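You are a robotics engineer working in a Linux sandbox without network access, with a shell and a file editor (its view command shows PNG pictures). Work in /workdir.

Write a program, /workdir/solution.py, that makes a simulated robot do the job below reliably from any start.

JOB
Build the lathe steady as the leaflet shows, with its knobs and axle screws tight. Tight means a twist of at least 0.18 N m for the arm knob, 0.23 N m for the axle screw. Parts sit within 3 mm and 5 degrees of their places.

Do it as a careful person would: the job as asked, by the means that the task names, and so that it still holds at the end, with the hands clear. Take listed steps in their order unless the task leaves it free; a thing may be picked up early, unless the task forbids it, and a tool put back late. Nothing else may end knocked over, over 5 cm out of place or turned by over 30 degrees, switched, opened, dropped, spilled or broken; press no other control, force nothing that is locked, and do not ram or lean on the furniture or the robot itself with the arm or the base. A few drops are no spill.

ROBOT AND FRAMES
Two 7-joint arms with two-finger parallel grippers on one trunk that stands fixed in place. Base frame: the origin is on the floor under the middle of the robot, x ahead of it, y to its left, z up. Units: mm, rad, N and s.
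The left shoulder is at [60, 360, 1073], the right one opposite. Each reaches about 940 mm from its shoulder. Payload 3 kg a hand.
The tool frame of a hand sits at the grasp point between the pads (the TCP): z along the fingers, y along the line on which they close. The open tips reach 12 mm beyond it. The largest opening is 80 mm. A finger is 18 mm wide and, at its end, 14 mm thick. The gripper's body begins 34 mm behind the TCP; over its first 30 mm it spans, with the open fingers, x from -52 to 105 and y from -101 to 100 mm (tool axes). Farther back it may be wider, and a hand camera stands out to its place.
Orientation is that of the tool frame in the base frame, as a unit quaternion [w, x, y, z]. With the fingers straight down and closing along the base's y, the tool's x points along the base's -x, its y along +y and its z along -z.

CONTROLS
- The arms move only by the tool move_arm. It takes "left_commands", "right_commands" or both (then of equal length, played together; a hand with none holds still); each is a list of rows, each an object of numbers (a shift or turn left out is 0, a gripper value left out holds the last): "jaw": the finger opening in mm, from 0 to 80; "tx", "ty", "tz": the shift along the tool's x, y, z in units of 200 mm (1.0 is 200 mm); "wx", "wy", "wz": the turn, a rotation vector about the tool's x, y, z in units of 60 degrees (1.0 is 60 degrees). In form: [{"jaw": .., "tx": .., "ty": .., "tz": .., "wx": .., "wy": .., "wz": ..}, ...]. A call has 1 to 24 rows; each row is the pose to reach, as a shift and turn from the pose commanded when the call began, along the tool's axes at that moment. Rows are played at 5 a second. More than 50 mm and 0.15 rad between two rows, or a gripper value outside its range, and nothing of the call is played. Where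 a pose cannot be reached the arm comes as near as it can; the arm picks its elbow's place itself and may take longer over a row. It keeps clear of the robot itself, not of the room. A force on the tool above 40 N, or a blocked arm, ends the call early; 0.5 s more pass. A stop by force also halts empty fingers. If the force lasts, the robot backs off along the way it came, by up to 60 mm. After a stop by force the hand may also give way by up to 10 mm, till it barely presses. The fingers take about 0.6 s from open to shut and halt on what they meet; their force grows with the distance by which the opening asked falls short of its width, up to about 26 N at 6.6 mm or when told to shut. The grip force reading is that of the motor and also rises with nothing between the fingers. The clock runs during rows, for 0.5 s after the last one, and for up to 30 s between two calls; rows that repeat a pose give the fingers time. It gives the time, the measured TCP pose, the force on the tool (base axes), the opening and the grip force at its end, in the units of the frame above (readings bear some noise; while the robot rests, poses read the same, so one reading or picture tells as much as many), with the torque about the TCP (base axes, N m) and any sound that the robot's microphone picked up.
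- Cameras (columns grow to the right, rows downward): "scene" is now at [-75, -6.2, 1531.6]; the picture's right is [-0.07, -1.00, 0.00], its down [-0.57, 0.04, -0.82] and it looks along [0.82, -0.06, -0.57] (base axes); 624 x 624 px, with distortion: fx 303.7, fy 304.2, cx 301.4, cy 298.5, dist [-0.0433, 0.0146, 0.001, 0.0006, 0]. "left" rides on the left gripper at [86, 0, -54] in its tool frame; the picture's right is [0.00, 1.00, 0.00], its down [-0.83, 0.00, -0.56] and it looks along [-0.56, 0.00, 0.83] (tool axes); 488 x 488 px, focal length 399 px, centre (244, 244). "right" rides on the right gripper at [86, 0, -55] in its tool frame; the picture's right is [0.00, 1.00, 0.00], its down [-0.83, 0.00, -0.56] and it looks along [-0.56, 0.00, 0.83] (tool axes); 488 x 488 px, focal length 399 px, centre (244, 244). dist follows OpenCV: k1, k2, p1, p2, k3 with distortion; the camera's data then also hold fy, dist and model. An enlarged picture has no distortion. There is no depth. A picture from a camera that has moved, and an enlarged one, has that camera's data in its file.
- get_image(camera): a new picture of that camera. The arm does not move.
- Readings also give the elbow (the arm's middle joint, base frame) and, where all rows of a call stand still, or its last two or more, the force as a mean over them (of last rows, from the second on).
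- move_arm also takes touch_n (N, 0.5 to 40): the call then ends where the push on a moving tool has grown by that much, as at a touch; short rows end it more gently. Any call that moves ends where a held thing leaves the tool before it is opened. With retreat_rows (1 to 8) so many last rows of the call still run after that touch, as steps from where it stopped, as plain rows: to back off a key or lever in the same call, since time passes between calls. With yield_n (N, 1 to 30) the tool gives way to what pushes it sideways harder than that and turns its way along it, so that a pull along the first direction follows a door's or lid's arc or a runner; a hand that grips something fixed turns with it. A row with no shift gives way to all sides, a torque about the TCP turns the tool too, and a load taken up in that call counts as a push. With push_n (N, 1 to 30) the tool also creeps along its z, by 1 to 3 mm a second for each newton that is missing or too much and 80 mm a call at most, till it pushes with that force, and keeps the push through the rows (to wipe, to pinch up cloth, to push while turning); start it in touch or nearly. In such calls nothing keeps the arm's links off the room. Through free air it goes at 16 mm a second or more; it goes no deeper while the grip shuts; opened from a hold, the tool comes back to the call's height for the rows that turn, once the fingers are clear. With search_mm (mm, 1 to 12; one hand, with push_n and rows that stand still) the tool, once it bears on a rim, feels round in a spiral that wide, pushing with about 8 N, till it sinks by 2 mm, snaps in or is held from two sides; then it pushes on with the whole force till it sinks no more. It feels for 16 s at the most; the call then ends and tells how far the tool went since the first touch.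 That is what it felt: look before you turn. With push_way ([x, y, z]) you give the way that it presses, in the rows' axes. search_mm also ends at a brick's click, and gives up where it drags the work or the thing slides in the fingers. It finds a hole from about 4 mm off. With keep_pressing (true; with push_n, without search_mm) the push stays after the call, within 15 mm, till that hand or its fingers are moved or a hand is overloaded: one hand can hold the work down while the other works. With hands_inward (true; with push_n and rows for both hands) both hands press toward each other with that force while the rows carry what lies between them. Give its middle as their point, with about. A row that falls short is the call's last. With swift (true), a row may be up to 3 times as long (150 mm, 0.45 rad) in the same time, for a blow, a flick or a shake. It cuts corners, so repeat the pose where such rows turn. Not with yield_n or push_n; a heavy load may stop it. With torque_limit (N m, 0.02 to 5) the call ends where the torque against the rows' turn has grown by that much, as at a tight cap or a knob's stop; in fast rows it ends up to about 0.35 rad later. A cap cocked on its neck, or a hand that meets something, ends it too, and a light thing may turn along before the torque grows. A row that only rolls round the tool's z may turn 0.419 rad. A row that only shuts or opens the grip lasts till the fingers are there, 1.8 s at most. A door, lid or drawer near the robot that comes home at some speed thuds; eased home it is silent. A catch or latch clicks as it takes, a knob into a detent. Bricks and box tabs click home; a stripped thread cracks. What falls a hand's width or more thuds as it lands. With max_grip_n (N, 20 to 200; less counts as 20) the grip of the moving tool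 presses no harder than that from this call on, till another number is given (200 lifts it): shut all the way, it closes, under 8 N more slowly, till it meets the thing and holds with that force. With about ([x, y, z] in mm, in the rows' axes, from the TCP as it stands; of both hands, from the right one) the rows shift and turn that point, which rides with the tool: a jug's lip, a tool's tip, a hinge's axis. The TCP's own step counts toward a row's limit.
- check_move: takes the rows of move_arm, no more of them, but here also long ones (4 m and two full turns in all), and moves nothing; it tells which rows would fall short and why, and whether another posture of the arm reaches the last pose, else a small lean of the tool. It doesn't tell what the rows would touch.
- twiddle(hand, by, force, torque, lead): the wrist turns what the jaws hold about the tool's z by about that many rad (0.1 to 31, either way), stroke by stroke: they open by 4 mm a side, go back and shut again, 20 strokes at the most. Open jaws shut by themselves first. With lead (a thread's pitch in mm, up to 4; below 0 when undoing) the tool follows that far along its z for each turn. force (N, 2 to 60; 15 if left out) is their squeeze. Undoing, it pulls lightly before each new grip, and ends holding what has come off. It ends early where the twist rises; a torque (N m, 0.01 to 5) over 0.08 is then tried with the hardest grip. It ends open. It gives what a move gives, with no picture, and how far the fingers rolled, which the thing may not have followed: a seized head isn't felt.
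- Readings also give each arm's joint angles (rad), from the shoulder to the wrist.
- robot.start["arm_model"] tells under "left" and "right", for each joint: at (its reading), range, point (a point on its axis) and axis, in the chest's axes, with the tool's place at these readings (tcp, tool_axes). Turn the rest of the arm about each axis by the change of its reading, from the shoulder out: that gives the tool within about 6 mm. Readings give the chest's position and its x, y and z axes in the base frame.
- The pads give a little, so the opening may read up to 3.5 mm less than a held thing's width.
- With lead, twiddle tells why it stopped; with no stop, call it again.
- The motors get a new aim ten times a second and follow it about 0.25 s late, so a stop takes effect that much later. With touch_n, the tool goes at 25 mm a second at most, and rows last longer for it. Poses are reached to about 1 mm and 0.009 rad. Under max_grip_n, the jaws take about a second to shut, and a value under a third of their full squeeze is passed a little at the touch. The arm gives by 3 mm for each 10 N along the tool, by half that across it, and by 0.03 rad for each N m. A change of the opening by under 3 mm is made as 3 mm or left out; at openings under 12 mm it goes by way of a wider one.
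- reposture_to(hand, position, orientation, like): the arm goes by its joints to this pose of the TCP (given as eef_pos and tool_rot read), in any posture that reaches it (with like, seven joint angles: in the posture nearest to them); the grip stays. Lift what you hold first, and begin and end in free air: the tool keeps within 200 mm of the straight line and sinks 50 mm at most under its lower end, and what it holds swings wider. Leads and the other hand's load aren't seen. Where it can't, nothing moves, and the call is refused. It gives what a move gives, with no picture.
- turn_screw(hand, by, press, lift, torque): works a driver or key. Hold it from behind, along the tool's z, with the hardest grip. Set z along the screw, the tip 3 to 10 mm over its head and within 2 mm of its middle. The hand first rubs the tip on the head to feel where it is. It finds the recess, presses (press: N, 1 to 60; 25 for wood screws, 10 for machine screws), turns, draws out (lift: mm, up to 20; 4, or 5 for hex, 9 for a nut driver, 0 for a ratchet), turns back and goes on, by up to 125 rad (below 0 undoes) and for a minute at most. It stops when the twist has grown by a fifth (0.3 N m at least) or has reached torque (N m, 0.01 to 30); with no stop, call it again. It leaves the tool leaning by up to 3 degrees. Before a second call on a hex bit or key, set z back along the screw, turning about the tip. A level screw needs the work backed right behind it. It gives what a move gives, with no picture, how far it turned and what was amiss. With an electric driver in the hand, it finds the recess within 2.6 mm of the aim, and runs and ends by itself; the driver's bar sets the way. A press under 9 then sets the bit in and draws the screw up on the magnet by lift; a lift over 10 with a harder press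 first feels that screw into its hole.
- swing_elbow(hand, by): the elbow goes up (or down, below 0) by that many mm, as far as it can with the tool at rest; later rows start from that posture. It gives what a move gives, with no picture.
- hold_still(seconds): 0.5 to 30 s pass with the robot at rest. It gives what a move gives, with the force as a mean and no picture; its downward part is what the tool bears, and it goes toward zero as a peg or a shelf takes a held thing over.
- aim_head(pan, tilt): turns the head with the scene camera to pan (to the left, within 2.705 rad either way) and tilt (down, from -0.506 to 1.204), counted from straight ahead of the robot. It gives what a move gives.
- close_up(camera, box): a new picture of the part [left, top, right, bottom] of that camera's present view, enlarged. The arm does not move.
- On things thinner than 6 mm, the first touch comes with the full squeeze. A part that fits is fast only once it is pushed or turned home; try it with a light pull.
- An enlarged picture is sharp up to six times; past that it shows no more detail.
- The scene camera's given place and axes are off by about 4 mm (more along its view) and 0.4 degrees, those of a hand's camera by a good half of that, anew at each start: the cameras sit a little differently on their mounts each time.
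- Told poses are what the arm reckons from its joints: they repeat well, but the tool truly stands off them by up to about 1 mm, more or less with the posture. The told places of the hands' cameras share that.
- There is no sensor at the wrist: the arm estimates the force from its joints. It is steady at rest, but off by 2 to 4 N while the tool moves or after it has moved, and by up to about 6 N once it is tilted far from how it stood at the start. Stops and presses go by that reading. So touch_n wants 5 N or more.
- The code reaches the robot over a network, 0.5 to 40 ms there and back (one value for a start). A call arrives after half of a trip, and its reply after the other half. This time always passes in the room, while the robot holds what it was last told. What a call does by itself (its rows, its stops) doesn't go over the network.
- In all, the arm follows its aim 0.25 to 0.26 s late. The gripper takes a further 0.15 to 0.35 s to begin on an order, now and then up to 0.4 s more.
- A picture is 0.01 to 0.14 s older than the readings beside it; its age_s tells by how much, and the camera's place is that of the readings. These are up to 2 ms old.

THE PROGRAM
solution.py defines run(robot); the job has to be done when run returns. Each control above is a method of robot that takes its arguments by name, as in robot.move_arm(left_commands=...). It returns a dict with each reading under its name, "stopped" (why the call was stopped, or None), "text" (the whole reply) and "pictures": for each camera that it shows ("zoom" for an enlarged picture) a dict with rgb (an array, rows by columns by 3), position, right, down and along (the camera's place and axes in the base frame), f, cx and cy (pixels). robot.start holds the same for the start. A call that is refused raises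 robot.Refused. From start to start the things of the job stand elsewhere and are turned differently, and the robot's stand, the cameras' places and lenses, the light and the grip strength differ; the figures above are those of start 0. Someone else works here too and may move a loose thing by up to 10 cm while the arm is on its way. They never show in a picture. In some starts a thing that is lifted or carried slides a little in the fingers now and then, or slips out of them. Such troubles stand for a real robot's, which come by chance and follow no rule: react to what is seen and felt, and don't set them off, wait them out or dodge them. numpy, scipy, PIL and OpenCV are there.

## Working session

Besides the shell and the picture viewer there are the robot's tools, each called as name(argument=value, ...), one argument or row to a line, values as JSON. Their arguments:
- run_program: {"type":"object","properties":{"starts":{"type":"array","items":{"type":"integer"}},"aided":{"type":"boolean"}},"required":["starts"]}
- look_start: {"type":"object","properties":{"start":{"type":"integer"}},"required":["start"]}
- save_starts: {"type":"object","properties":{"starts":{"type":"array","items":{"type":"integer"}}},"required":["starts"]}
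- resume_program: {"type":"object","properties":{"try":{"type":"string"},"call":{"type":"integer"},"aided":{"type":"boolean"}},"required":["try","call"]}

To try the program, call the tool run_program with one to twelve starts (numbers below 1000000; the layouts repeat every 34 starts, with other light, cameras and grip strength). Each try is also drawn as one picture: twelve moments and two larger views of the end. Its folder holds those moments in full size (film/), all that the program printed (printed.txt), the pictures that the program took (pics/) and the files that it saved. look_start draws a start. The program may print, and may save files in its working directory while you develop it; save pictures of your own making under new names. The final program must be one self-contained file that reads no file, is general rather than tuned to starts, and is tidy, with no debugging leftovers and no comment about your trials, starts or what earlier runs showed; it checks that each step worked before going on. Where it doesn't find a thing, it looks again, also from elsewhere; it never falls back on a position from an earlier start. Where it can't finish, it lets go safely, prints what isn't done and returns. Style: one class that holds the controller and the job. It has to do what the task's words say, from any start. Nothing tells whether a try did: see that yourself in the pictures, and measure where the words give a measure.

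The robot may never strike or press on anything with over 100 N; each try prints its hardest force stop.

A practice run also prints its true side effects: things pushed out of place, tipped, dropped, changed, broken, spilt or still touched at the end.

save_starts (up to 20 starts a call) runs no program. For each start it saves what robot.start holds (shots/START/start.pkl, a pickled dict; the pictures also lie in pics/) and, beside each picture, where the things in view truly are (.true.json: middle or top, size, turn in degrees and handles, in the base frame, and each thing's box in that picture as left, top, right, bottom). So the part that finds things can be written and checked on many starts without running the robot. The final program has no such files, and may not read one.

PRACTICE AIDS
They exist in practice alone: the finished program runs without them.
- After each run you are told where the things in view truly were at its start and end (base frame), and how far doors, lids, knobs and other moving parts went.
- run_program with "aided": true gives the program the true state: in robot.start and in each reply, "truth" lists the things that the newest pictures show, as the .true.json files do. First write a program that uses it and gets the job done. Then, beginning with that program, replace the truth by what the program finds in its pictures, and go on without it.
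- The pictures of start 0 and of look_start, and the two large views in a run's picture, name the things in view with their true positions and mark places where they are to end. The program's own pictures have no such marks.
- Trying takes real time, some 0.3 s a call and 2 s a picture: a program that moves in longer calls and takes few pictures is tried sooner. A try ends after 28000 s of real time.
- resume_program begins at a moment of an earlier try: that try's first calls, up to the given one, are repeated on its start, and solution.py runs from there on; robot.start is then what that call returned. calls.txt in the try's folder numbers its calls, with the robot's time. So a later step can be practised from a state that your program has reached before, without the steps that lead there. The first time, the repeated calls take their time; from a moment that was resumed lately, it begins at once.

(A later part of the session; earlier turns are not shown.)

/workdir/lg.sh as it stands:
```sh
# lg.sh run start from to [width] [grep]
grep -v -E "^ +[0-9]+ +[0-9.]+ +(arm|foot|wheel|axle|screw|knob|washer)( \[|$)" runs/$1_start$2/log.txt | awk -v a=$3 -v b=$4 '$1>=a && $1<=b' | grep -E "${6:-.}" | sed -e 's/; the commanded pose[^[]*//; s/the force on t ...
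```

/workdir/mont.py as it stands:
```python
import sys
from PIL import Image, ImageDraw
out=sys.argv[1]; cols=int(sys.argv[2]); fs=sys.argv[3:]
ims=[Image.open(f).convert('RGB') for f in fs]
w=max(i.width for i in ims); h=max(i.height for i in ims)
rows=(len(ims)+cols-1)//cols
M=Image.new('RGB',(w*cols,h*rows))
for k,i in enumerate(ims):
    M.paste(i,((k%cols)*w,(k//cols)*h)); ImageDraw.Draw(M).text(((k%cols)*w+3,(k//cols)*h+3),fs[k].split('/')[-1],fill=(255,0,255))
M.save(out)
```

```bash
cd /workdir; cat src/c_fit.py src/d_space.py
```

```text
# ---------------------------------------------------------------- pictures

def project(shot, points):
    local = (np.asarray(points, float) - shot.frame[:3, 3]) @ shot.frame[:3, :3]
    return local[..., :2] / np.maximum(local[..., 2:], 1e-3) * shot.f + shot.centre


def unproject(shot, pixels, z):
    """Where the rays through pixels meet the level z."""
    flat = (np.asarray(pixels, float) - shot.centre) / shot.f
    rays = np.concatenate([flat, np.ones_like(flat[..., :1])], -1) @ shot.frame[:3, :3].T
    return shot.frame[:3, 3] + rays * (z - shot.frame[2, 3]) / np.minimum(rays[..., 2:], -1e-3)


def scale_at(shot, point):
    """Pixels per mm at a point."""
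    return shot.f / max((point - shot.frame[:3, 3]) @ shot.frame[:3, 2], 1.0)


def sample(image, pixels):
    pixels = np.asarray(pixels, np.float32)
    return cv2.remap(image, pixels[..., 0], pixels[..., 1], cv2.INTER_LINEAR, borderMode=cv2.BORDER_REPLICATE)


def hull(pixels):
    """Indices of the convex hull, running so that (dy, -dx) points outward."""
    return cv2.convexHull(pixels.astype(np.float32), returnPoints=False)[:, 0]


def depth_inside(polygon, pixels):
    """How far pixels lie inside a convex polygon."""
    along = np.roll(polygon, -1, 0) - polygon
    outward = along[:, ::-1] * [1, -1] / (np.hypot(*along.T)[:, None] + 1e-9)
    return ((polygon * outward).sum(1) - pixels @ outward.T).min(1)


def paint(mask, pixels, value=1):
    corners = cv2.convexHull(np.round(np.clip(pixels, -3e3, 3e3) * 16).astype(np.int32))
    cv2.fillConvexPoly(mask, corners, value, cv2.LINE_8, 4)


def trace(points, pixels, spacing):
    """Evenly spaced samples of a closed outline: points, pixels and outward normals."""
    along = np.roll(pixels, -1, 0) - pixels
    lengths = np.hypot(*along.T) + 1e-9
    ends = np.cumsum(lengths)
    steps = np.linspace(0, ends[-1], int(np.clip(ends[-1] / spacing, 8, 400)), endpoint=False) + 0.01
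    edge = np.minimum(np.searchsorted(ends, steps), len(ends) - 1)
    share = (1 - (ends[edge] - steps) / lengths[edge])[:, None]
    spots = points[edge] + share * (np.roll(points, -1, 0) - points)[edge]
    return spots, pixels[edge] + share * along[edge], along[edge][:, ::-1] * [1, -1] / lengths[edge, None]


def in_view(shot, points, border=3):
    """Which points lie inside the picture and behind none of its blinds (the fingers and what they hold)."""
    pixels = project(shot, points)
    seen = ((pixels > border) & (pixels < shot.size - 1 - border)).all(-1)
    for solid in shot.blinds:
        back = inverse(solid.frame)
        eye = apply(back, shot.frame[:3, 3])
        rays = apply(back, points) - eye + 1e-9
        near, far = np.sort([(-solid.half - eye) / rays, (solid.half - eye) / rays], 0)
        seen &= near.max(-1) > np.minimum(far.min(-1), 0.995)
    return seen


def in_sight(shot, points):
    """Which points are in view and not behind the shot's screen of heights."""
    seen = in_view(shot, points)
    if shot.screen is not None:
        rays = points[seen, None] + units(shot.frame[:3, 3] - points[seen])[:, None] * np.arange(4, 130, 5)[:, None]
        seen[seen] = (rays[..., 2] > height_at(shot.screen, rays) - 2).all(1)
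    return seen


def outline(shot, layers, frame, spacing, focus=None):
    """The visible outline of a model: points (in its frame), normals (in the picture), dark inside or not."""
    eye = apply(inverse(frame), shot.frame[:3, 3])
    covers, found = [], []
    for part in reversed(layers):
        loops = [(solid.cloud, part.dark) for solid in part.solids]
        loops += [(points, True) for points, facing in part.marks if unit(eye - points[0]) @ facing > 0.25]
        shapes = []
        for points, _ in loops:
            pixels = project(shot, apply(frame, points))
            order = hull(pixels)
            shapes.append((points[order], pixels[order]))
        bodies = [pixels for _, pixels in shapes[:len(part.solids)]]
        for index, (points, corners) in enumerate(shapes):
            spots, pixels, normals = trace(points, corners, spacing)
            seen = np.ones(len(spots), bool)
            for other in covers:
                seen &= depth_inside(other, pixels) < -2.0
            if index < len(bodies):
                for other in bodies[:index] + bodies[index + 1:]:
                    seen &= depth_inside(other, pixels) < -0.3
            found.append(np.c_[spots, normals, np.full(len(spots), loops[index][1])][seen])
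        covers += bodies
    found = np.vstack(found)
    if focus is not None:
        found = found[np.hypot(*(found[:, :2] - focus[:2]).T) < focus[2]]
    found = found[in_sight(shot, apply(frame, found[:, :3]))]
    return found[:, :3], found[:, 3:5], found[:, 5] > 0


def edge_strength(step, dark):
    """Strength of colour steps (outside minus inside); around a dark thing only a rise counts."""
    return np.where(dark, np.maximum(step.mean(-1), 0), np.sqrt((step ** 2).mean(-1)))


def find_edges(shot, pixels, normals, dark, reach):
    """Offset along each normal, and strength, of the best edge within reach."""
    stride = max(0.5, reach / 8)
    width = max(2, int(round(0.8 / stride)))
    count = int(np.ceil(reach / stride)) + 1
    offsets = np.arange(-count - width, count + width + 1) * stride
    line = pixels[:, None] + offsets[:, None] * normals[:, None]
    across = normals[:, None, ::-1] * [1, -1] * max(1.0, stride)
    profile = sum(sample(shot.image, line + k * across) for k in (-1, 0, 1)) / 3
    profile = cv2.blur(profile, (3, 1))
    strength = edge_strength(profile[:, 2 * width:] - profile[:, :-2 * width], dark[:, None])
    offsets = offsets[width:-width]
    before, here, after = strength[:, :-2], strength[:, 1:-1], strength[:, 2:]
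    merit = np.sqrt(here) * ((here >= before) & (here > after)) * np.exp(-0.7 * (offsets[1:-1] / reach) ** 2)
    rows, best = np.arange(len(pixels)), merit.argmax(1)
    a, b, c = before[rows, best], here[rows, best], after[rows, best]
    fine = np.clip(0.5 * (a - c) / np.minimum(a - 2 * b + c, -1e-6), -0.5, 0.5)
    gloom = 1 + 30 / (10 + profile.mean((1, 2)))
    return offsets[best + 1] + fine * stride, b * gloom * (merit[rows, best] > 0)


def best_shift(shot, pixels, normals, dark, reach):
    """The shift in the picture, within reach, that lays an outline best on edges."""
    stride = max(1.0, reach / 9)
    grid = np.arange(-9, 10) * stride
    shifts = np.stack(np.meshgrid(grid, grid), -1).reshape(-1, 2)
    shifts = shifts[np.hypot(*shifts.T) <= reach + 0.01]
    few = slice(None, None, max(1, len(pixels) // 150))
    spots, span = pixels[few] + shifts[:, None], normals[few] * max(1.5, stride)
    strength = edge_strength(sample(shot.image, spots + span) - sample(shot.image, spots - span), dark[few])
    merit = (strength / (strength + 20)).mean(1) * (1 - 0.1 * (np.hypot(*shifts.T) / reach) ** 2)
    return shifts[merit.argmax()]


def fit(shots, layers, frame, doubt, reach, middle=(0, 0, 0), slack=0.0, focus=None):
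    """Lays a model on the edges of pictures, starting from a pose.

    doubt holds the standard deviations of that pose (shifts along and turns
    about the base axes), reach how far (mm) the outline may have to move, and
    slack how far (mm) each picture may be off against the others. With a focus
    (x, y, radius) only that much of the model counts.
    """
    start, nudges = frame, np.zeros((len(shots), 2))
    prior = np.diag(np.maximum(np.r_[doubt, np.full(nudges.size, slack)], 1e-5) ** -2.0)
    result = Bag(pose=frame, match=0.0, pairs=[], seen=0)
    for stage, share in enumerate((1.0, 0.45, 0.45, 0.25, 0.12, 0.0, 0.0)):
        centre = apply(frame, middle)
        rows, misses, weights, widths, hits, result.pairs = [], [], [], [], [], []
        for index, shot in enumerate(shots):
            scale = scale_at(shot, centre)
            points, normals, dark = outline(shot, layers, frame, max(3.0, 0.8 * scale), focus)
            if len(points) < 8:
                continue
            world = apply(frame, points)
            pixels = project(shot, world) + nudges[index] * scale
            span = max(2.0, 0.35 * scale, share * reach * scale)
            if stage == 0:
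                offsets = normals @ best_shift(shot, pixels, normals, dark, span)
                strength = np.full(len(points), 30.0)
            else:
                offsets, strength = find_edges(shot, pixels, normals, dark, span)
            depth = (world - shot.frame[:3, 3]) @ shot.frame[:3, 2]
            slope = np.c_[normals * shot.f, -((pixels - shot.centre) * normals).sum(1)] / depth[:, None]
            slope = slope @ shot.frame[:3, :3].T
            own = np.kron(np.eye(len(shots))[index], normals * scale)
            noise = max(0.5, 0.12 * scale, 0.3 * span if stage else 0) * np.sqrt(max(1, len(points) / 40))
            sure = strength ** 2 / (strength ** 2 + 8 ** 2)
            rows.append(np.c_[slope, np.cross(world - centre, slope) * (stage > 0), own] / noise)
            misses.append(offsets / noise)
            weights.append(sure)
            widths.append(np.full(len(points), (0.4 if stage else 9) * span / noise))
            hits.append(sure * (np.abs(offsets) < max(1.2, 0.3 * scale)))
            result.pairs.append((shot, points, pixels + offsets[:, None] * normals, normals, sure))
        if not rows:
            return Bag(pose=start, match=0.0, pairs=[], seen=0)
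        rows, misses, weights, widths, hits = map(np.concatenate, (rows, misses, weights, widths, hits))
        gone = np.r_[centre - apply(start, middle), turn_vector(frame[:3, :3] @ start[:3, :3].T), nudges.ravel()]
        step = np.zeros(len(gone))
        for _ in range(4):
            weight = weights / (1 + ((misses - rows @ step) / widths) ** 2) ** 2
            step = np.linalg.solve(rows.T @ (rows * weight[:, None]) + prior, rows.T @ (weight * misses) - prior @ gone)
        frame, nudges = shifted(turned(frame, step[3:6], centre), step[:3]), nudges + step[6:].reshape(-1, 2)
        result.pose, result.match, result.seen = frame, float(hits.mean()), len(hits)
    return result


def pad_edges(shot, mount):
    """The borders between each white finger and its dark pad: points (tool frame), pixels, normals, weights."""
    shot, found = Bag(**{**vars(shot), "frame": mount}), []
    for side in (1, -1):
        lines = np.array([np.linspace([8.5, 9.4, -3], [8.5, 9.4, 5], 9), np.linspace([6, 8, -6.1], [-5, 8, -6.1], 9)])
        lines = (lines + [0, shot.jaw / 2, 0]) * [1, side, 1]
        pixels = project(shot, lines)
        along = pixels[:, -1] - pixels[:, 0]
        normals = np.repeat(side * along[:, ::-1] * [1, -1] / np.hypot(*along.T)[:, None], 9, 0)
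        pixels, dark = pixels.reshape(-1, 2), np.ones(18, bool)
        for reach in (30, 6):
            pixels = pixels + best_shift(shot, pixels, normals, dark, reach)
        offsets, strength = find_edges(shot, pixels, normals, dark, 3)
        found.append((lines.reshape(-1, 3), pixels + offsets[:, None] * normals, normals, (strength > 25) * 1.0))
    return found


def calibrate(fits, mount):
    """The camera's true pose on the hand, from fits of the ring at rest and from the pads in those pictures."""
    pairs = [found.pairs[0] for found in fits]
    pads = [edges for shot, *_ in pairs for edges in pad_edges(shot, mount)]

    def corrected(frame, change):
        return frame @ pose(change[:3], turn(change[3:] / 1000))

    def misses(change):
        camera, ring = corrected(mount, change[:6]), corrected(fits[0].pose, change[6:])
        sets = [(inverse(shot.tool) @ ring, points, pixels, normals, sure * np.sqrt(40 / len(sure)))
                for shot, points, pixels, normals, sure in pairs] + [(np.eye(4), *edges) for edges in pads]
        lens = Bag(frame=camera, f=pairs[0][0].f, centre=pairs[0][0].centre)
        return np.concatenate([((project(lens, apply(frame, points)) - pixels) * normals).sum(1) * weights
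                               for frame, points, pixels, normals, weights in sets] + [change[:3] / 6, change[3:6] / 12])

    best = least_squares(misses, np.zeros(12), loss="cauchy", f_scale=0.7)
    return Bag(mount=corrected(mount, best.x[:6]), ring=corrected(fits[0].pose, best.x[6:]), error=np.median(np.abs(best.fun)))


# ---------------------------------------------------------------- reach

SHOULDERS = {"left": np.array([60.0, 360.0, 1073.0]), "right": np.array([60.0, -360.0, 1073.0])}
SIDES = {"left": 1, "right": -1}
UPPER_ARM, FOREARM, FOREARM_KINK, WRIST_OFFSET, HAND_LENGTH = 326.6, 392.8, 0.212, 88.0, 207.0
ROLL_MIDDLE, ROLL_RANGE = -0.785, 2.862


def posture(hand, frames):
    """Shoulder-to-wrist distance, wrist bend and last joint's angle for tool poses, with the elbow up."""
    axis = frames[..., :3, 2]
    back = frames[..., :3, 3] - HAND_LENGTH * axis - SHOULDERS[hand]
    forearm = units(back * [1, 1, 0])
    for _ in range(4):
        offset = units(forearm - (forearm * axis).sum(-1, keepdims=True) * axis)
        wrist = back - WRIST_OFFSET * offset
        stretch = np.linalg.norm(wrist, axis=-1, keepdims=True)
        corner = np.arccos(np.clip((stretch ** 2 + FOREARM ** 2 - UPPER_ARM ** 2) / (2 * stretch * FOREARM), -1, 1))
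        pitch = np.arcsin(wrist[..., 2:] / stretch) - corner - FOREARM_KINK
        forearm = np.cos(pitch) * units(wrist * [1, 1, 0]) + np.sin(pitch) * UP
    roll = np.arctan2(-(offset * frames[..., :3, 1]).sum(-1), -(offset * frames[..., :3, 0]).sum(-1))
    bend = np.arccos(np.clip((forearm * axis).sum(-1), -1, 1))
    return stretch[..., 0], bend, ROLL_MIDDLE + wrap(SIDES[hand] * roll - ROLL_MIDDLE)


def strain(hand, frames):
    """Cost of coming near the arm's limits; infinite beyond them."""
    stretch, bend, roll = posture(hand, frames)
    nearness = np.maximum([(stretch - 685) / 25, (0.7 - bend) / 0.3, (np.abs(roll - ROLL_MIDDLE) - 2.3) / 0.4], 0)
    return np.where(nearness.max(0) > 1, np.inf, (nearness ** 2).sum(0))


def attitude(frame):
    """The yaw and the lean (as a level vector) that give this frame through tool_pose."""
    tilt = swing(-UP, frame[:3, 2])
    return bearing(-(turn(-tilt) @ frame[:3, 0])), np.cross(UP, tilt)


def sweep(hand, start, end, roll):
    """Tool poses from start to end, four to a row, along which the last joint turns evenly from its angle `roll`."""
    leans, rolls = [attitude(frame)[1] for frame in (start, end)], posture(hand, np.array([start, end]))[2]
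    rolls[0] = roll + wrap(rolls[0] - roll)

    def poses(shares):
        mixed = np.c_[1 - shares, shares]
        frames = np.array([tool_pose(position, 0.0, np.linalg.norm(lean), bearing(lean))
                           for position, lean in zip(mixed @ [start[:3, 3], end[:3, 3]], mixed @ leans)])
        return frames @ [level_pose((0, 0, 0), spin) for spin in SIDES[hand] * (posture(hand, frames)[2] - mixed @ rolls)]

    shares = np.linspace(0, 1, 61)
    steps = np.diff(poses(shares), axis=0)
    rows = np.maximum(np.linalg.norm(steps[:, :3, 3], axis=1) / 44, np.linalg.norm(steps[:, :3, :3], axis=(1, 2)) / 0.18)
    rows = np.r_[0, np.cumsum(rows + 1e-6)]
    return poses(np.interp(np.linspace(0, rows[-1], 4 * int(np.ceil(rows[-1])) + 1), rows, shares))


# ---------------------------------------------------------------- free space

MAP_CORNER, MAP_SIZE = np.array([400, -900]), (800, 1700)
HAND_BOXES = (((-20, -100, -104), (20, 100, -34)), ((-52, -16, -80), (-31, 16, -42)),
              ((24, -14, -80), (70, 14, -62)), ((70, -15, -78), (103, 15, -44)))
HAND = np.vstack([*[shell(low, high, 13) for low, high in HAND_BOXES],
                  *[circle(44 if z > -150 else 58, z, corners=20) for z in range(-105, -280, -22)]])
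HAND_CORNERS = np.vstack([shell(low, high, 999) for low, high in HAND_BOXES])


@cache
def fingers(inner, opening, spacing=3.6):
    """Points around the room that the fingers pass while they close from an opening to an inner width."""
    points = shell((-9, 0, -33), (9, 14 + (opening - inner) / 2, 12), spacing)
    points = points[(points[:, 2] > 4) | (np.abs(points[:, 0]) > 8.9) & ((points[:, 1] == 0) | (points[:, 1] == points[:, 1].max()))]
    points[:, 1] += inner / 2 + (points[:, 1] > 0) * np.maximum(-8 - points[:, 2], 0) * 0.8
    return np.vstack([points, points * [1, -1, 1]])


def finger_blocks(opening):
    return [block(18.5, thick, low, high, (0, side * (opening + thick + 1) / 2))
            for side in (1, -1) for thick, low, high in ((14, -8, 12.5), (32, -34, -8))]


def build_up(heights, solids):
    """A copy of a height map with solids standing on it."""
    heights = heights.copy()
    for solid in solids:
        corners = solid.cloud[:, :2] - MAP_CORNER
        low = np.clip(corners.min(0).astype(int) - 2, 0, np.array(MAP_SIZE) - 1)
        high = np.clip(corners.max(0).astype(int) + 3, low + 1, MAP_SIZE)
        mask = np.zeros(high - low, np.uint8)
        paint(mask, (corners - low)[:, ::-1])
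        if getattr(solid, "bore", 0):
            paint(mask, (apply(solid.frame, circle(solid.bore, 0))[:, :2] - MAP_CORNER - low)[:, ::-1], 0)
        patch = heights[low[0]:high[0], low[1]:high[1]]
        patch[mask > 0] = np.maximum(patch[mask > 0], solid.cloud[:, 2].max())
    return heights


def widen(heights, margin):
    return cv2.dilate(heights, cv2.getStructuringElement(cv2.MORPH_ELLIPSE, (2 * margin + 1,) * 2))


def height_at(heights, points):
    cells = np.clip(np.rint(points[..., :2] - MAP_CORNER).astype(int), 0, np.array(MAP_SIZE) - 1)
    return heights[cells[..., 0], cells[..., 1]]


def headroom(heights, frames, points):
    """How far points that ride on frames stay above a height map."""
    world = points @ np.swapaxes(frames[..., :3, :3], -1, -2) + frames[..., None, :3, 3]
    return (world[..., 2] - height_at(heights, world)).min(-1)
```

```bash
cd /workdir; cat src/f_plan.py; ./lg.sh 025 14 760 920 260
```

```text
# ---------------------------------------------------------------- ways to hold a part

# width: between the pads; span: the stretch of the part's height that the pads may bear on, of which they need `least`;
# tcp: its height in a straight grip; twins: turns about z that leave the part alike; tilt: the most (degrees) between
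# fingers and axis; entry: the height over its seat at which the part meets its peg or hole; drop: a fall that it takes.
HOLDS = {
    "foot": Bag(width=28.0, span=(5, 29), least=8, tcp=21.0, twins=2, tilt=36, entry=16.0, drop=2.0),
    "arm": Bag(width=28.0, span=(0.5, 11.5), least=3.5, tcp=16.7, twins=1, tilt=28, entry=28.0, drop=2.0),
    "washer": Bag(width=26.0, span=(0.5, 8.5), least=3.5, tcp=13.5, twins=24, tilt=55, entry=16.0, drop=3.0),
    "knob": Bag(width=28.5, span=(10, 21), least=5, tcp=19.0, twins=6, tilt=136, entry=7.0, drop=0.8),
    "axle": Bag(width=12.0, span=(12, 29), least=7, tcp=27.0, twins=24, tilt=136, entry=6.0, drop=0.8),
    "wheel": Bag(width=38.0, span=(2.5, 15.5), least=5, tcp=17.0, twins=24, tilt=55, entry=19.0, drop=3.0),
    "screw": Bag(width=5.7, span=(7, 34), least=9, tcp=28.0, twins=24, tilt=118, entry=35.5, drop=3.0),
}
FINGERS_DOWN, KEY_GRIP = np.diag([-1.0, 1.0, -1.0]), 106.0
RING_LANE = (cylinder(129, 0, 30), block(68, 148, 0, 30, (-120, 0)))
CLEARANCES = ((4, 16, 0.0), (2, 12, 0.7), (1, 8, 2.0), (0, 5, 5.0))  # free margin, extra opening, cost


def make_grip(rotation, anchor, spot, width, cost=0.0, family=None, across=True):
    """A grip: `part` is the part's pose in the tool frame, with its point `anchor` at a spot (x, z) of the pads.

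    With a direct grip the part can be mounted, and is let go `rise` above its seat. `doubt` is the play that
    the pads leave to the part.
    """
    part = pose(np.array([spot[0], 0, spot[1]]) - rotation @ anchor, rotation)
    return Bag(part=part, tool=inverse(part), width=width, cost=cost, family=family, across=across, direct=False, rise=0.0,
               doubt=[1.5, 0.1, 1.5, 0.01, 0.05, 0.01])


def bearing_length(kind, grip, anchor, spin):
    """The length on which the pads bear on the part, or zero if a wider piece of it is in the hand's way."""
    hold, points = HOLDS[kind], apply(grip.part, MODELS[kind].skin)
    beside = (np.abs(points[:, 1]) > grip.width / 2 + 0.6) & (np.abs(points[:, 0]) < 9.2) & (points[:, 2] < 12.5)
    if beside.any() or points[:, 2].min() < -31:
        return 0.0
    lengths = []
    for x in (-5.7, 5.7) if kind == "knob" and not spin else (anchor[0],):
        line = apply(grip.part, np.linspace([x, 0, hold.span[0]], [x, 0, hold.span[1]], 40))
        lengths.append(((np.abs(line[:, 0]) < 8.3) & (line[:, 2] > -4.5) & (line[:, 2] < 11)).mean() * np.ptp(hold.span))
    return min(lengths)


def grips_across(kind):
    """Grips that close across the part's axis."""
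    hold, found = HOLDS[kind], []
    middle = np.mean(hold.span)
    anchors = {"arm": [(x, 0, middle) for x in (0, -16, 16)], "foot": [(x, 0, middle) for x in (0, -20, 20)],
               "screw": [(0, 0, middle + z) for z in (-2, -1, 0, 1, 2)]}.get(kind, [(0, 0, middle)])
    for tilt, spin, anchor in product(range(-135, 136, 9), {"arm": (0, 180), "knob": (0, 30)}.get(kind, (0,)), anchors):
        if abs(tilt) > hold.tilt:
            continue
        rotation = turn([0, deg(tilt), 0]) @ FINGERS_DOWN @ turn(UP * deg(spin))
        depths = (3.5, 6, 7.8, 9.5, 11, 12.5) if tilt else hold.tcp - middle + np.array([0, 1.5, 3, 5, 8])
        for spot in product((0,) if kind in BARS else (0, -3, 3, -6, 6), depths):
            grip = make_grip(rotation, anchor, spot, 31.6 if spin == 30 else hold.width, 0.0, (tilt, spin))
            length = bearing_length(kind, grip, anchor, spin)
            if length < hold.least:
                continue
            grip.cost = (4 * hold.least / length + 0.1 * abs(spot[0]) + 0.03 * abs(anchor[0]) + 0.5 * (spin == 30)
                         + 0.03 * abs(tilt) * (kind != "screw"))
            if kind == "screw":
                depth = min(9.0, apply(grip.tool, fingers(0, 0, 99))[:, 2].min() - 1.3)
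                grip.direct, grip.rise = depth > 5.5 and 25 < abs(tilt) < 65, hold.entry - depth
                grip.cost += (0.3 * (9 - depth) + 1.5 * (tilt > 0)) * grip.direct
            else:
                grip.direct = not tilt and not spot[0] and spin != 30
                grip.cost += 0.1 * spot[1] * grip.direct
                if grip.direct:
                    grip.doubt = [1.5, 0.1, 1.5, 0.003, 0.02, 0.003] if kind in BARS else [0.3, 0.1, 2, 0.003, 0.01, 0.01]
            found.append(grip)
    return found


def grips_on_flange(kind):
    """Grips that close across the flange of a lying part."""
    flange = MODELS[kind].solids[1]
    return [make_grip(turn([0, deg(tilt), 0]) @ FINGERS_DOWN, flange.frame[:3, 3], spot, 2 * flange.half[0],
                      6 + 0.2 * abs(spot[0]) + 0.2 * spot[1], (tilt, 2), False)
            for tilt in (*range(45, 136, 9), *range(-135, -44, 9)) for spot in product((0, -3.5, 3.5, -6, 6), (6, 8, 9.5))]


def grips_along(kind):
    """Grips that close on the two ends of a lying part."""
    shape = MODELS[kind]
    return [make_grip(turn([deg(skew), 0, 0]), shape.middle, spot, shape.height, 8 + 0.2 * abs(spot[0]) + 0.2 * spot[1], (skew, 1), False)
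            for skew in (*range(70, 111, 10), *range(-110, -69, 10)) for spot in product((0, -4, 4), (5, 6.5, 8))]


@cache
def grips(kind, direct=False):
    found = grips_across(kind) + (grips_on_flange(kind) + grips_along(kind) if kind in ("screw", "axle") else [])
    return [grip for grip in found if grip.direct or not direct]


def ring_grips():
    """Grips on the ring's band, with one finger in the bore."""
    return [make_grip(FINGERS_DOWN @ turn(UP * (side * np.pi / 2 - a)), heading(a) * 96, (0, depth), 58.0, depth / 3)
            for a in deg(np.arange(-135, 136, 15)) for side in (1, -1) for depth in (17, 24)]


def key_grip(frame):
    """The grip on the key's handle, from above, with the camera toward the robot's left."""
    grip = make_grip(FINGERS_DOWN @ turn(UP * np.pi * (frame[1, 0] > 0)), UP * KEY_GRIP, (0, 0), 20.0)
    grip.doubt = [1.5, 0.3, 1.5, 0.01, 0.04, 0.01]
    return grip


def lies(frame):
    return abs(frame[2, 2]) < 0.7


def twins(kind, frame):
    """The poses in which a part looks as it does in this one. One that lies on its side may also be rolled a little."""
    count = HOLDS[kind].twins
    if count == 24 and tilt_of(frame) > 0.02:
        frame = pose(frame[:3, 3], turn(UP * bearing(frame[:3, 2])) @ turn([0, tilt_of(frame), 0]))
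    spins = np.arange(count) * 360 / count
    if lies(frame):
        spins = np.add.outer(spins[::12 if count == 24 else 1], np.arange(-18, 19, 6)).ravel()
    return np.array([frame @ level_pose((0, 0, 0), spin) for spin in deg(spins)])


def nearest_twin(kind, frame, like):
    """The twin of a part's pose that is turned least against another pose."""
    if kind in DISCS and frame[:3, 2] @ like[:3, 2] < 0:
        frame = frame @ pose(2 * MODELS[kind].middle, turn([np.pi, 0, 0]))
    count, own = HOLDS[kind].twins, frame[:3, :3].T @ like[:3, :3]
    spin = np.arctan2(own[1, 0] - own[0, 1], own[0, 0] + own[1, 1])
    return frame @ level_pose((0, 0, 0), spin if count == 24 or lies(frame) else spin - wrap(spin, 2 * np.pi / count))


# ---------------------------------------------------------------- planning

def margins(heights):
    """A height map widened by each margin that the planner asks about."""
    return {margin: widen(heights, margin) for margin in (0, 1, 2, 4, 7)}


def tightness(room, tools, width):
    """The cost of the lack of room around tool poses, and the opening that the fingers can have there."""
    cost, opening = np.full(len(tools), np.inf), np.zeros(len(tools))
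    left = np.flatnonzero((headroom(room[0], tools, fingers(width, width + 5, 99)) > 0.7)
                          & (headroom(room[7], tools, HAND_CORNERS) > 3))
    for margin, extra, price in CLEARANCES:
        wide = min(80.0, width + extra)
        clear = headroom(room[margin], tools[left], fingers(width, wide)) > 0.7
        cost[left[clear]], opening[left[clear]], left = price, wide, left[~clear]
    clear = np.isfinite(cost)
    spare = headroom(room[7], tools[clear], HAND)
    cost[clear] += np.where(spare > 3, 1.5 * ramp(-spare, -12, -3), np.inf)
    return cost, opening


def stances(hand, frames, choices, room, rise=None, bias=None):
    """For each grip that has room at one of a part's twin poses, the best way: cost, tool pose and opening.

    rise lifts the part (by default by the grip's own rise); bias adds a cost for tool poses.
    """
    if not choices:
        return {}
    tools = frames[None] @ np.array([grip.tool for grip in choices])[:, None]
    tools[..., 2, 3] += np.array([[grip.rise] for grip in choices]) if rise is None else rise
    which, _ = usable = np.nonzero((np.abs(tools[..., 2, 1]) < 0.36) & (tools[..., 2, 2] < -0.3))
    tools, widths = tools[usable], np.array([grip.width for grip in choices])[which]
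    cost = (strain(hand, tools) * 3 + 0.2 * np.abs(posture(hand, tools)[2] + 0.4) + 8 * np.abs(tools[:, 2, 1])
            + 3 * (1 + tools[:, 2, 2]) + (bias(tools) if bias else 0))
    openings = np.zeros(len(tools))
    for width in np.unique(widths):
        group = np.isfinite(cost) & (widths == width)
        price, openings[group] = tightness(room, tools[group], float(width))
        cost[group] += price
    best = {}
    for index in np.argsort(cost)[:np.isfinite(cost).sum()]:
        grip = choices[which[index]]
        best.setdefault(id(grip), Bag(hand=hand, grip=grip, tool=tools[index], opening=openings[index], cost=cost[index]))
    return best


def pairings(picks, puts):
    """Plans made of a pick and a put with the same grip."""
    return [Bag(pick=pick, put=puts[key], cost=pick.cost + pick.grip.cost + puts[key].cost)
            for key, pick in picks.items() if key in puts]


def cheapest(plans):
    return min(plans, key=lambda plan: plan.cost, default=None)


def varied(picks, each=4):
    """The best few picks of each family of grips."""
    families = {}
    for key, pick in sorted(picks.items(), key=lambda item: item[1].cost + item[1].grip.cost):
        families.setdefault(pick.grip.family, []).append((key, pick))
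    return {key: pick for members in families.values() for key, pick in members[:each] + members[each::5]}


def resting_places(kind, tilt, board, heights, rank):
    """Poses in which a part can lie on level, free ground, in the order given by rank(middles)."""
    grid = [(x, y, 0) for x in (-178, -141, *range(-120, 101, 30)) for y in range(-480, 481, 25)]
    spots, wide, narrow, found = apply(board, grid), widen(heights, 7), -widen(-heights, 3), []
    for rotation in attitudes(kind, [tilt], 30):
        points = (MODELS[kind].skin - MODELS[kind].middle) @ rotation.T
        tops = height_at(wide, spots[:, None] + points).max(1)
        floors = height_at(narrow, spots[:, None] + points[points[:, 2] < points[:, 2].min() + 3]).min(1)
        for spot, top in zip(spots[tops - floors < 1], tops[tops - floors < 1]):
            if abs(top - board[2, 3]) < BOARD_TOP + 1:
                found.append(centred(kind, np.r_[spot[:2], top - points[:, 2].min()], rotation))
    ranks = rank(np.array([apply(frame, MODELS[kind].middle) for frame in found]).reshape(-1, 3))
    return [found[index] for index in np.argsort(ranks)[:np.isfinite(ranks).sum()]]


def plan_setting_down(kind, picks, rests, room, bias, sequel):
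    """The best way to take a part to one of the rests. sequel(rest) is the cost of going on from there."""
    plans = []
    for rest in rests[:900]:
        frames = twins(kind, rest)
        plan = cheapest(plan for hand, own in picks.items() for plan in pairings(
            own, stances(hand, frames, [pick.grip for pick in own.values()], room, HOLDS[kind].drop, bias)))
        if plan:
            plan.cost += sequel(rest)
            plans += [plan] if np.isfinite(plan.cost) else []
        if len(plans) >= (16 if kind in ("screw", *BARS) else 8):
            break
    return cheapest(plans)


def pushes(hand, thing, way, length, room, own, bias):
    """Ways to push a thing with shut fingers, `length` mm along a level direction. `own` is the thing's height map."""
    points, tips = apply(thing.pose, MODELS[thing.kind].skin), fingers(0, 0)
    aim = points[points[:, 2] > points[:, 2].max() - 2].mean(0) * [1, 1, 0]
    leans = [(0, 0), *product(deg([20, 40]), bearing(aim - SHOULDERS[hand]) + deg([0, 60, -60, 120, -120]))]
    for yaw, (lean, toward) in product(bearing(way) + deg([0, 90, 180, 270]), leans):
        tool = tool_pose(aim, yaw, lean, toward)
        path = np.array([shifted(tool, way * step - tool[:3, 2] * [9, 9, 0]) for step in np.arange(-75, length, 3)])
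        floors, tops = -headroom(room[2], path, tips), -headroom(own, path, tips)
        levels = np.maximum.accumulate(floors[::-1])[::-1] + 1.5
        for start in np.flatnonzero((tops < levels)[:20] & (tops.max() > levels + 4)[:20])[-1:]:
            lane = path[start:start + length // 3 + 2] + pose(UP * levels[start], np.zeros((3, 3))) * [[1], [1], [1], [0]]
            cost = 3 * strain(hand, lane).max() + lean + (levels[start] - points[:, 2].min()) / 10 + np.max(bias(lane[:1]))
            if np.isfinite(cost) and headroom(room[7], lane[::3], HAND).min() > 3:
                yield Bag(hand=hand, tool=lane[0], end=lane[-1], cost=cost)


def plan_push(thing, room, bias, sequel):
    """The best push that brings a thing to where the cost sequel(pose) of going on is finite."""
    points, plans = apply(thing.pose, MODELS[thing.kind].skin), []
    own, ground = widen(build_up(np.zeros(MAP_SIZE, np.float32), solids_of([thing])), 3), terrain(room[0])
    for way in map(heading, deg(np.arange(0, 360, 22.5))):
        for length in (30, 60, 90, 120):
            lane = points + way * np.arange(3, length + 25, 3)[:, None, None]
            under = height_at(ground.narrow, lane)
            if (under > lane[..., 2] + 1.5).any() or under.min() < points[:, 2].min() - 25:
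                break
            push = cheapest(push for hand in HANDS for push in pushes(hand, thing, way, length, room, own, bias))
            if push:
                push.cost += length / 40 + sequel(lowered(thing.kind, shifted(thing.pose, way * length), ground))
                plans += [push] if np.isfinite(push.cost) else []
    return cheapest(plans)


def seat_of(kind, index, fitted):
    """Where a part belongs, in the ring's frame. What sits on an arm's inner end follows that arm."""
    if kind == "foot":
        return level_pose([-134, 0, RING_TOP], np.pi / 2)
    stud = level_pose(heading(STUDS[index]) * STUD_RADIUS, STUDS[index])
    arm = stud @ pose([-SLOT, 0, RING_TOP])
    if kind in ("arm", "washer", "knob"):
        return {"arm": arm, "washer": shifted(stud, UP * 30), "knob": shifted(stud, UP * 39)}[kind]
    return fitted.get(("arm", index), arm) @ pose([HOLE, 0, {"axle": 6, "wheel": 17, "screw": 0.5}[kind]])


def assembly(fitted):
    """The layers of the ring and of the parts on it, in the ring's frame, from the lowest up."""
    layers = [layer(*[placed(frame, solid) for solid in part.solids], dark=part.dark,
                    marks=[(apply(frame, points), frame[:3, :3] @ facing) for points, facing in part.marks])
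              for (kind, _), frame in fitted.items() for part in MODELS[kind].layers]
    bare = [RING_TOP + sum(MODELS[kind].height for kind in ("arm", "washer") if (kind, index) in fitted) for index in range(3)]
    pegs = [cylinder(3, low, STUD_TOP, heading(a)[:2] * STUD_RADIUS, 0.8) for a, low in zip(STUDS, bare)]
    layers += [*MODELS["ring"].layers[:2], layer(*pegs, *MODELS["ring"].layers[2].solids[3:])]
    return sorted(layers, key=lambda part: max(solid.cloud[:, 2].max() for solid in part.solids))


def ring_cost(frame, reach=790):
    """How hard the seats of a ring in this pose are to reach: 99 or more if one is beyond `reach`."""
    studs = apply(frame, [heading(a) * STUD_RADIUS for a in STUDS])
    axle = np.hypot(*(frame[:3, 3] - SHOULDERS["right"])[:2]) + STUD_RADIUS - SLOT + HOLE
    left, right = (np.hypot(*(studs - SHOULDERS[hand])[:, :2].T) for hand in HANDS)
    left, right, axle = (6 * ramp(span, 765, 800) ** 2 + 99 * (span > reach) for span in (left, right, axle))
    return np.minimum(left, 3 + right).sum() + axle


def ring_places(ring, home, board):
    """Poses close to the ring's first one in which every seat is within reach of a hand: (cost, pose), best first."""
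    found = []
    for x, y, yaw in product(range(-45, 46, 5), range(-45, 46, 5), range(-27, 28, 3)):
        frame = level_pose(home[:3, 3] + [x, y, 0], bearing(home[:3, 0]) + deg(yaw))
        studs = apply(inverse(board) @ frame, [heading(a) * STUD_RADIUS for a in STUDS])
        moved = max(np.linalg.norm(apply(frame, point) - apply(home, point)) for point in ((0, 0, 0), (-12.5, 0, 0)))
        if moved < 44 and studs[:, 0].min() > -148 and ring_cost(frame) < 99:
            away = np.linalg.norm(frame[:3, 3] - ring[:3, 3]) / 60 + abs(wrap(bearing(frame[:3, 0]) - bearing(ring[:3, 0])))
            found.append((ring_cost(frame) + away, frame))
    return sorted(found, key=lambda place: place[0])
 760 1418.2 * {'touch_n': 6.0} [671.2 -37. 826.1] yaw113 lean53>-66 F [0.1, -0.5, 1.8] Tz -0.09 w 3.5 row 5: TOUCH
 760 1418.2 lower right off [-0.05 1. 8.37] rot 0.3 F [0.1, -0.5, 1.8] str 654
 763 1422.5 lower right off [-0.19 0.58 -0.03] rot 0.5 F [0.0, -0.7, 2.1] str 653
 763 1422.5 <insert True 
 766 1425.9 fit see_ring d [0.18 0.34 0. ] r -0.2 match 0.82/831 of 
 766 1425.9 fit seat_in d [0.15 0.11 0. ] r [0. 0. 0.] match 0.94/137
 766 1425.9 fit see_seated d [ 0.13 -0.08 0.31] r 0.5 match 1.00/49 of 
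 766 1425.9 >tighten_screw 0
 766 1425.9 >take_key
 769 1434.8 fit fit_key d [ 0.02 -0.03 0.02] r [0.2 0.1 0. ] match 0.90/166
 769 1434.8 fit fit_key d [ 0.07 -0.15 0.02] r [-0.1 -0. -0. ] match 0.90/166
 772 1439.8 lower right off [ 0.75 -0.08 0.07] rot 0.6 F [0.2, 1.8, 0.6] str 706
 773 1441.1 shut 19.8
 776 1448.8 fit see_held d [-0.53 0.85 0. ] r [-0.5 -0.6 -0.1] match 0.86/186
 777 1448.8 fit see_ring d [-0.41 -0.26 0.02] r 0.3 match 0.85/994 of 
 777 1448.8 fit seat_in d [-0.45 0.54 0. ] r [-0. -0. 0.] match 0.91/112
 779 1452.7 lower right off [ 0.58 -0.26 -0.15] rot 0.4 F [0.0, 1.6, 1.0] str 640
 780 1518.2 * turn_screw {'by': 60.0, 'press': 10.0, 'lift': 5.0, 'torque': 0.33} [732.5 -89.9 920. ] yaw-75 lean0>-47 F [-1.5, 0.8, -1.3] Tz -0.34 w 19.8 None ['turned: 5.271']
 783 1525.1 fit see_held d [ 0.55 0.72 -0.05] r [-0.4 0.2 -0. ] match 0.85/187
 784 1525.1 fit see_ring d [0.63 0.26 0.01] r -0.1 match 0.86/922 of 
 784 1525.1 fit seat_in d [-0.52 0.53 0. ] r [-0. -0. 0.] match 0.95/95
 786 1529.2 lower right off [-0.49 0.4 -0.28] rot 0.2 F [-3.3, 2.2, 0.3] str 642
 787 1589.3 * turn_screw {'by': 60.0, 'press': 10.0, 'lift': 5.0, 'torque': 0.33} [733.1 -91.8 917. ] yaw-75 lean0>-138 F [-0.3, 1.8, 0.4] Tz -0.13 w 19.8 None ['turned: 14.713']
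 790 1596.3 fit see_held d [0.48 0.37 0.08] r [-0.2 0.1 0. ] match 0.87/187
 791 1596.3 fit see_ring d [-1.47 -0.85 0.02] r -0.6 match 0.83/1008 of 
 791 1596.3 fit seat_in d [-0.38 0.6 0. ] r [ 0. -0. 0.] match 0.87/120
 793 1600.6 lower right off [-0.1 -0.34 -0.74] rot 0.1 F [-0.7, 0.7, 1.8] str 640
 794 1661.3 * turn_screw {'by': 60.0, 'press': 10.0, 'lift': 5.0, 'torque': 0.33} [733. -90.8 910.8] yaw49 lean0>-38 F [0.1, -0.6, 1.6] Tz -0.12 w 19.8 the twist has grown ['turned: 3.648']
 795 1663.2 >tighten_screw 1
 797 1664.8 fit see_held d [-0.51 -0.24 -0.19] r [ 0.1 -0.4 -0.1] match 0.85/186
 798 1664.8 fit see_ring d [ 0.52 0.01 -0. ] r 0.1 match 0.85/882 of 
 798 1664.8 fit seat_in d [0.26 0.06 0. ] r [ 0. -0. -0.] match 0.79/96
 800 1668.9 lower right off [ 1.05 0.14 -0.3 ] rot 0.1 F [-0.5, 0.6, -2.5] str 678
 801 1733.5 * turn_screw {'by': 60.0, 'press': 10.0, 'lift': 5.0, 'torque': 0.33} [740.7 -22.2 920.7] yaw-65 lean0>41 F [-0.7, -0.1, 1.4] Tz -0.23 w 19.8 None ['turned: 0.716']
 804 1740.1 fit see_held d [ 0.4 -0.54 0.03] r [0.3 0.2 0.1] match 0.84/188
 805 1740.1 fit see_ring d [ 0.15 -0.27 -0. ] r 0.0 match 0.86/883 of 
 805 1740.1 fit seat_in d [0.25 0.07 0. ] r [ 0. -0. -0.] match 0.75/98
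 807 1744.2 lower right off [-0.49 -0.26 -0.31] rot 0.3 F [0.8, 1.0, 3.0] str 678
 808 1796.0 * turn_screw {'by': 60.0, 'press': 10.0, 'lift': 5.0, 'torque': 0.33} [741.7 -23.2 919.6] yaw-69 lean0>-34 F [-1.8, 0.3, -0.7] Tz -0.19 w 19.8 None ['turned: 0.541']
 811 1802.8 fit see_held d [ 0.49 0.25 -0.03] r [-0.1 0.3 -0. ] match 0.85/187
 812 1802.8 fit see_ring d [ 0.24 -0.35 -0.01] r -0.1 match 0.84/908 of 
 812 1802.8 fit seat_in d [0.2 0.12 0. ] r [ 0. -0. -0.] match 0.79/99
 814 1806.9 lower right off [-0.84 0.51 0.41] rot 0.3 F [-0.7, 1.2, -0.5] str 678
 815 1854.1 * turn_screw {'by': 60.0, 'press': 10.0, 'lift': 5.0, 'torque': 0.33} [741.9 -21.1 918.2] yaw-71 lean1>-88 F [1.7, 0.8, -0.1] Tz -0.21 w 19.8 None ['turned: 10.35']
 818 1861.0 fit see_held d [1.49 0.39 0.15] r [-0.2 0.7 -0. ] match 0.86/189
 819 1861.0 fit see_ring d [-0.2 0.22 -0.01] r -0.0 match 0.83/845 of 
 819 1861.0 fit seat_in d [0.2 0.22 0. ] r [ 0. -0. -0.] match 0.76/90
 821 1865.4 lower right off [ 0.61 0.11 -0.78] rot 0.3 F [-1.8, -0.4, 1.8] str 680
 822 1910.0 * turn_screw {'by': 60.0, 'press': 10.0, 'lift': 5.0, 'torque': 0.33} [741.4 -20.9 911. ] yaw-11 lean2>-11 F [0.5, -0.5, -0.4] Tz -0.1 w 19.8 the twist has grown ['turned: 8.814']
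 823 1911.9 >tighten_screw 2
 825 1915.3 fit see_held d [ 0.76 -1.01 0.01] r [ 0.5 0.3 -0.1] match 0.79/190
 826 1915.3 fit see_ring d [ 0.98 -0.81 -0. ] r -0.8 match 0.89/986 of 
 826 1915.3 fit seat_in d [0.41 0.35 0. ] r [ 0. 0. -0.] match 0.90/101
 828 1919.6 lower right off [-0.57 0.18 -0.63] rot 0.2 F [1.0, -0.1, 0.9] str 608
 829 1974.2 * turn_screw {'by': 60.0, 'press': 10.0, 'lift': 5.0, 'torque': 0.33} [677. -49.4 918.2] yaw-71 lean1>-89 F [0.3, -0.5, -0.2] Tz -0.37 w 19.8 None ['turned: 10.332']
 832 1981.1 fit see_held d [-0.25 -1.39 -0.15] r [ 0.7 -0.3 0.3] match 0.86/189
 833 1981.1 fit see_ring d [ 0.1 -0.26 -0. ] r 0.0 match 0.88/1061 of 
 833 1981.1 fit seat_in d [0.34 0.25 0. ] r [ 0. 0. -0.] match 0.87/110
 835 1985.5 lower right off [ 0.5 0.45 -0.64] rot 0.4 F [0.1, 1.5, 0.3] str 607
 836 2043.9 * turn_screw {'by': 60.0, 'press': 10.0, 'lift': 5.0, 'torque': 0.33} [676. -51.4 917.1] yaw-77 lean2>-99 F [-0.2, 0.4, -0.4] Tz -0.23 w 19.8 None ['turned: 13.666']
 839 2051.0 fit see_held d [0.64 0.23 0.03] r [-0.1 0.1 0. ] match 0.88/189
 840 2051.0 fit see_ring d [-1.49 -0.5 -0. ] r 0.2 match 0.88/1111 of 
 840 2051.0 fit seat_in d [0.55 0.3 0. ] r [-0. 0. 0.] match 0.89/115
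 842 2055.3 lower right off [0.07 0.1 0.41] rot 0.3 F [0.3, -0.2, 1.4] str 606
 843 2118.1 * turn_screw {'by': 60.0, 'press': 10.0, 'lift': 5.0, 'torque': 0.33} [676.4 -51.6 912.8] yaw-133 lean2>-156 F [0.2, 1.3, 3.4] Tz -0.02 w 19.8 the bit has found no recess ['turned: 0.0']
 846 2125.4 fit see_held d [-0.07 -0.33 -0.04] r [ 0.2 -0.1 -0. ] match 0.86/189
 847 2125.4 fit see_ring d [-2.39 -1.82 0.01] r -0.1 match 0.85/1142 of 
 847 2125.4 fit seat_in d [0.82 0.4 0. ] r [-0. 0. 0.] match 0.86/119
 849 2129.5 lower right off [ 1.11 0.04 -0.26] rot 0.4 F [0.9, 0.4, 1.8] str 603
 850 2143.9 * turn_screw {'by': 60.0, 'press': 10.0, 'lift': 5.0, 'torque': 0.33} [673. -51.9 911.2] yaw10 lean3>9 F [-0.8, 1.4, 1.4] Tz -0.18 w 19.8 the twist has grown ['turned: 0.611']
 851 2145.8 >return_key
 853 2149.8 fit see_held d [ 0.63 -1.55 0.75] r [ 0.7 0. -0. ] match 0.29/193
 854 2149.8 fit return_key d [ 0.23 -0.66 -0. ] r [ 0. 0. -0.] match 0.78/92
 858 2157.0 lower right off [ 0.69 -0.66 -0.19] rot 0.3 F [0.4, 1.3, 2.2] str 707
 860 2160.4 >wind_up
 862 2165.1 END undone [] real 4673 cpu 170
```

```bash
cd /workdir; ls runs/025_start14 | grep -v '^f0' | grep -v '^state'; ls runs/025_start14/film; ls runs/025_start14/pics | tail -20; tail -25 runs/025_start14/calls.txt | cut -c1-250; python3 mont.py pics/m.png 3 runs/025_start14/f0846_see_held.jpg runs/025_start14/f0847_see_ring.jpg runs/025_start14/f0853_see_held.jpg runs/025_start14/f0854_return_key.jpg runs/025_start14/pics/917_zoom.png runs/025_start14/pics/918_right.png
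```

```text
calls.txt
film
film.png
log.txt
pics
printed.txt
solution.py
00_0s.png
01_57s.png
02_119s.png
03_194s.png
04_306s.png
05_473s.png
06_667s.png
07_917s.png
08_1133s.png
09_1396s.png
10_1733s.png
11_2165s.png
887_zoom.json
887_zoom.png
888_right.json
888_right.png
895_zoom.json
895_zoom.png
896_right.json
896_right.png
902_zoom.json
902_zoom.png
903_right.json
903_right.png
910_zoom.json
910_zoom.png
911_right.json
911_right.png
917_zoom.json
917_zoom.png
918_right.json
918_right.png
838 2051.0 s move_arm
839 2051.0 s close_up
840 2051.1 s get_image
841 2053.8 s move_arm
842 2055.3 s move_arm
843 2118.1 s turn_screw
844 2120.0 s move_arm
845 2125.4 s move_arm
846 2125.4 s close_up
847 2125.4 s get_image
848 2128.0 s move_arm
849 2129.5 s move_arm
850 2143.9 s turn_screw
851 2145.8 s move_arm
852 2149.8 s move_arm
853 2149.8 s close_up
854 2149.8 s get_image
855 2151.1 s move_arm
856 2152.2 s move_arm
857 2154.1 s move_arm
858 2157.0 s move_arm
859 2158.3 s move_arm
860 2160.4 s move_arm
861 2161.6 s move_arm
862 2165.1 s move_arm
```

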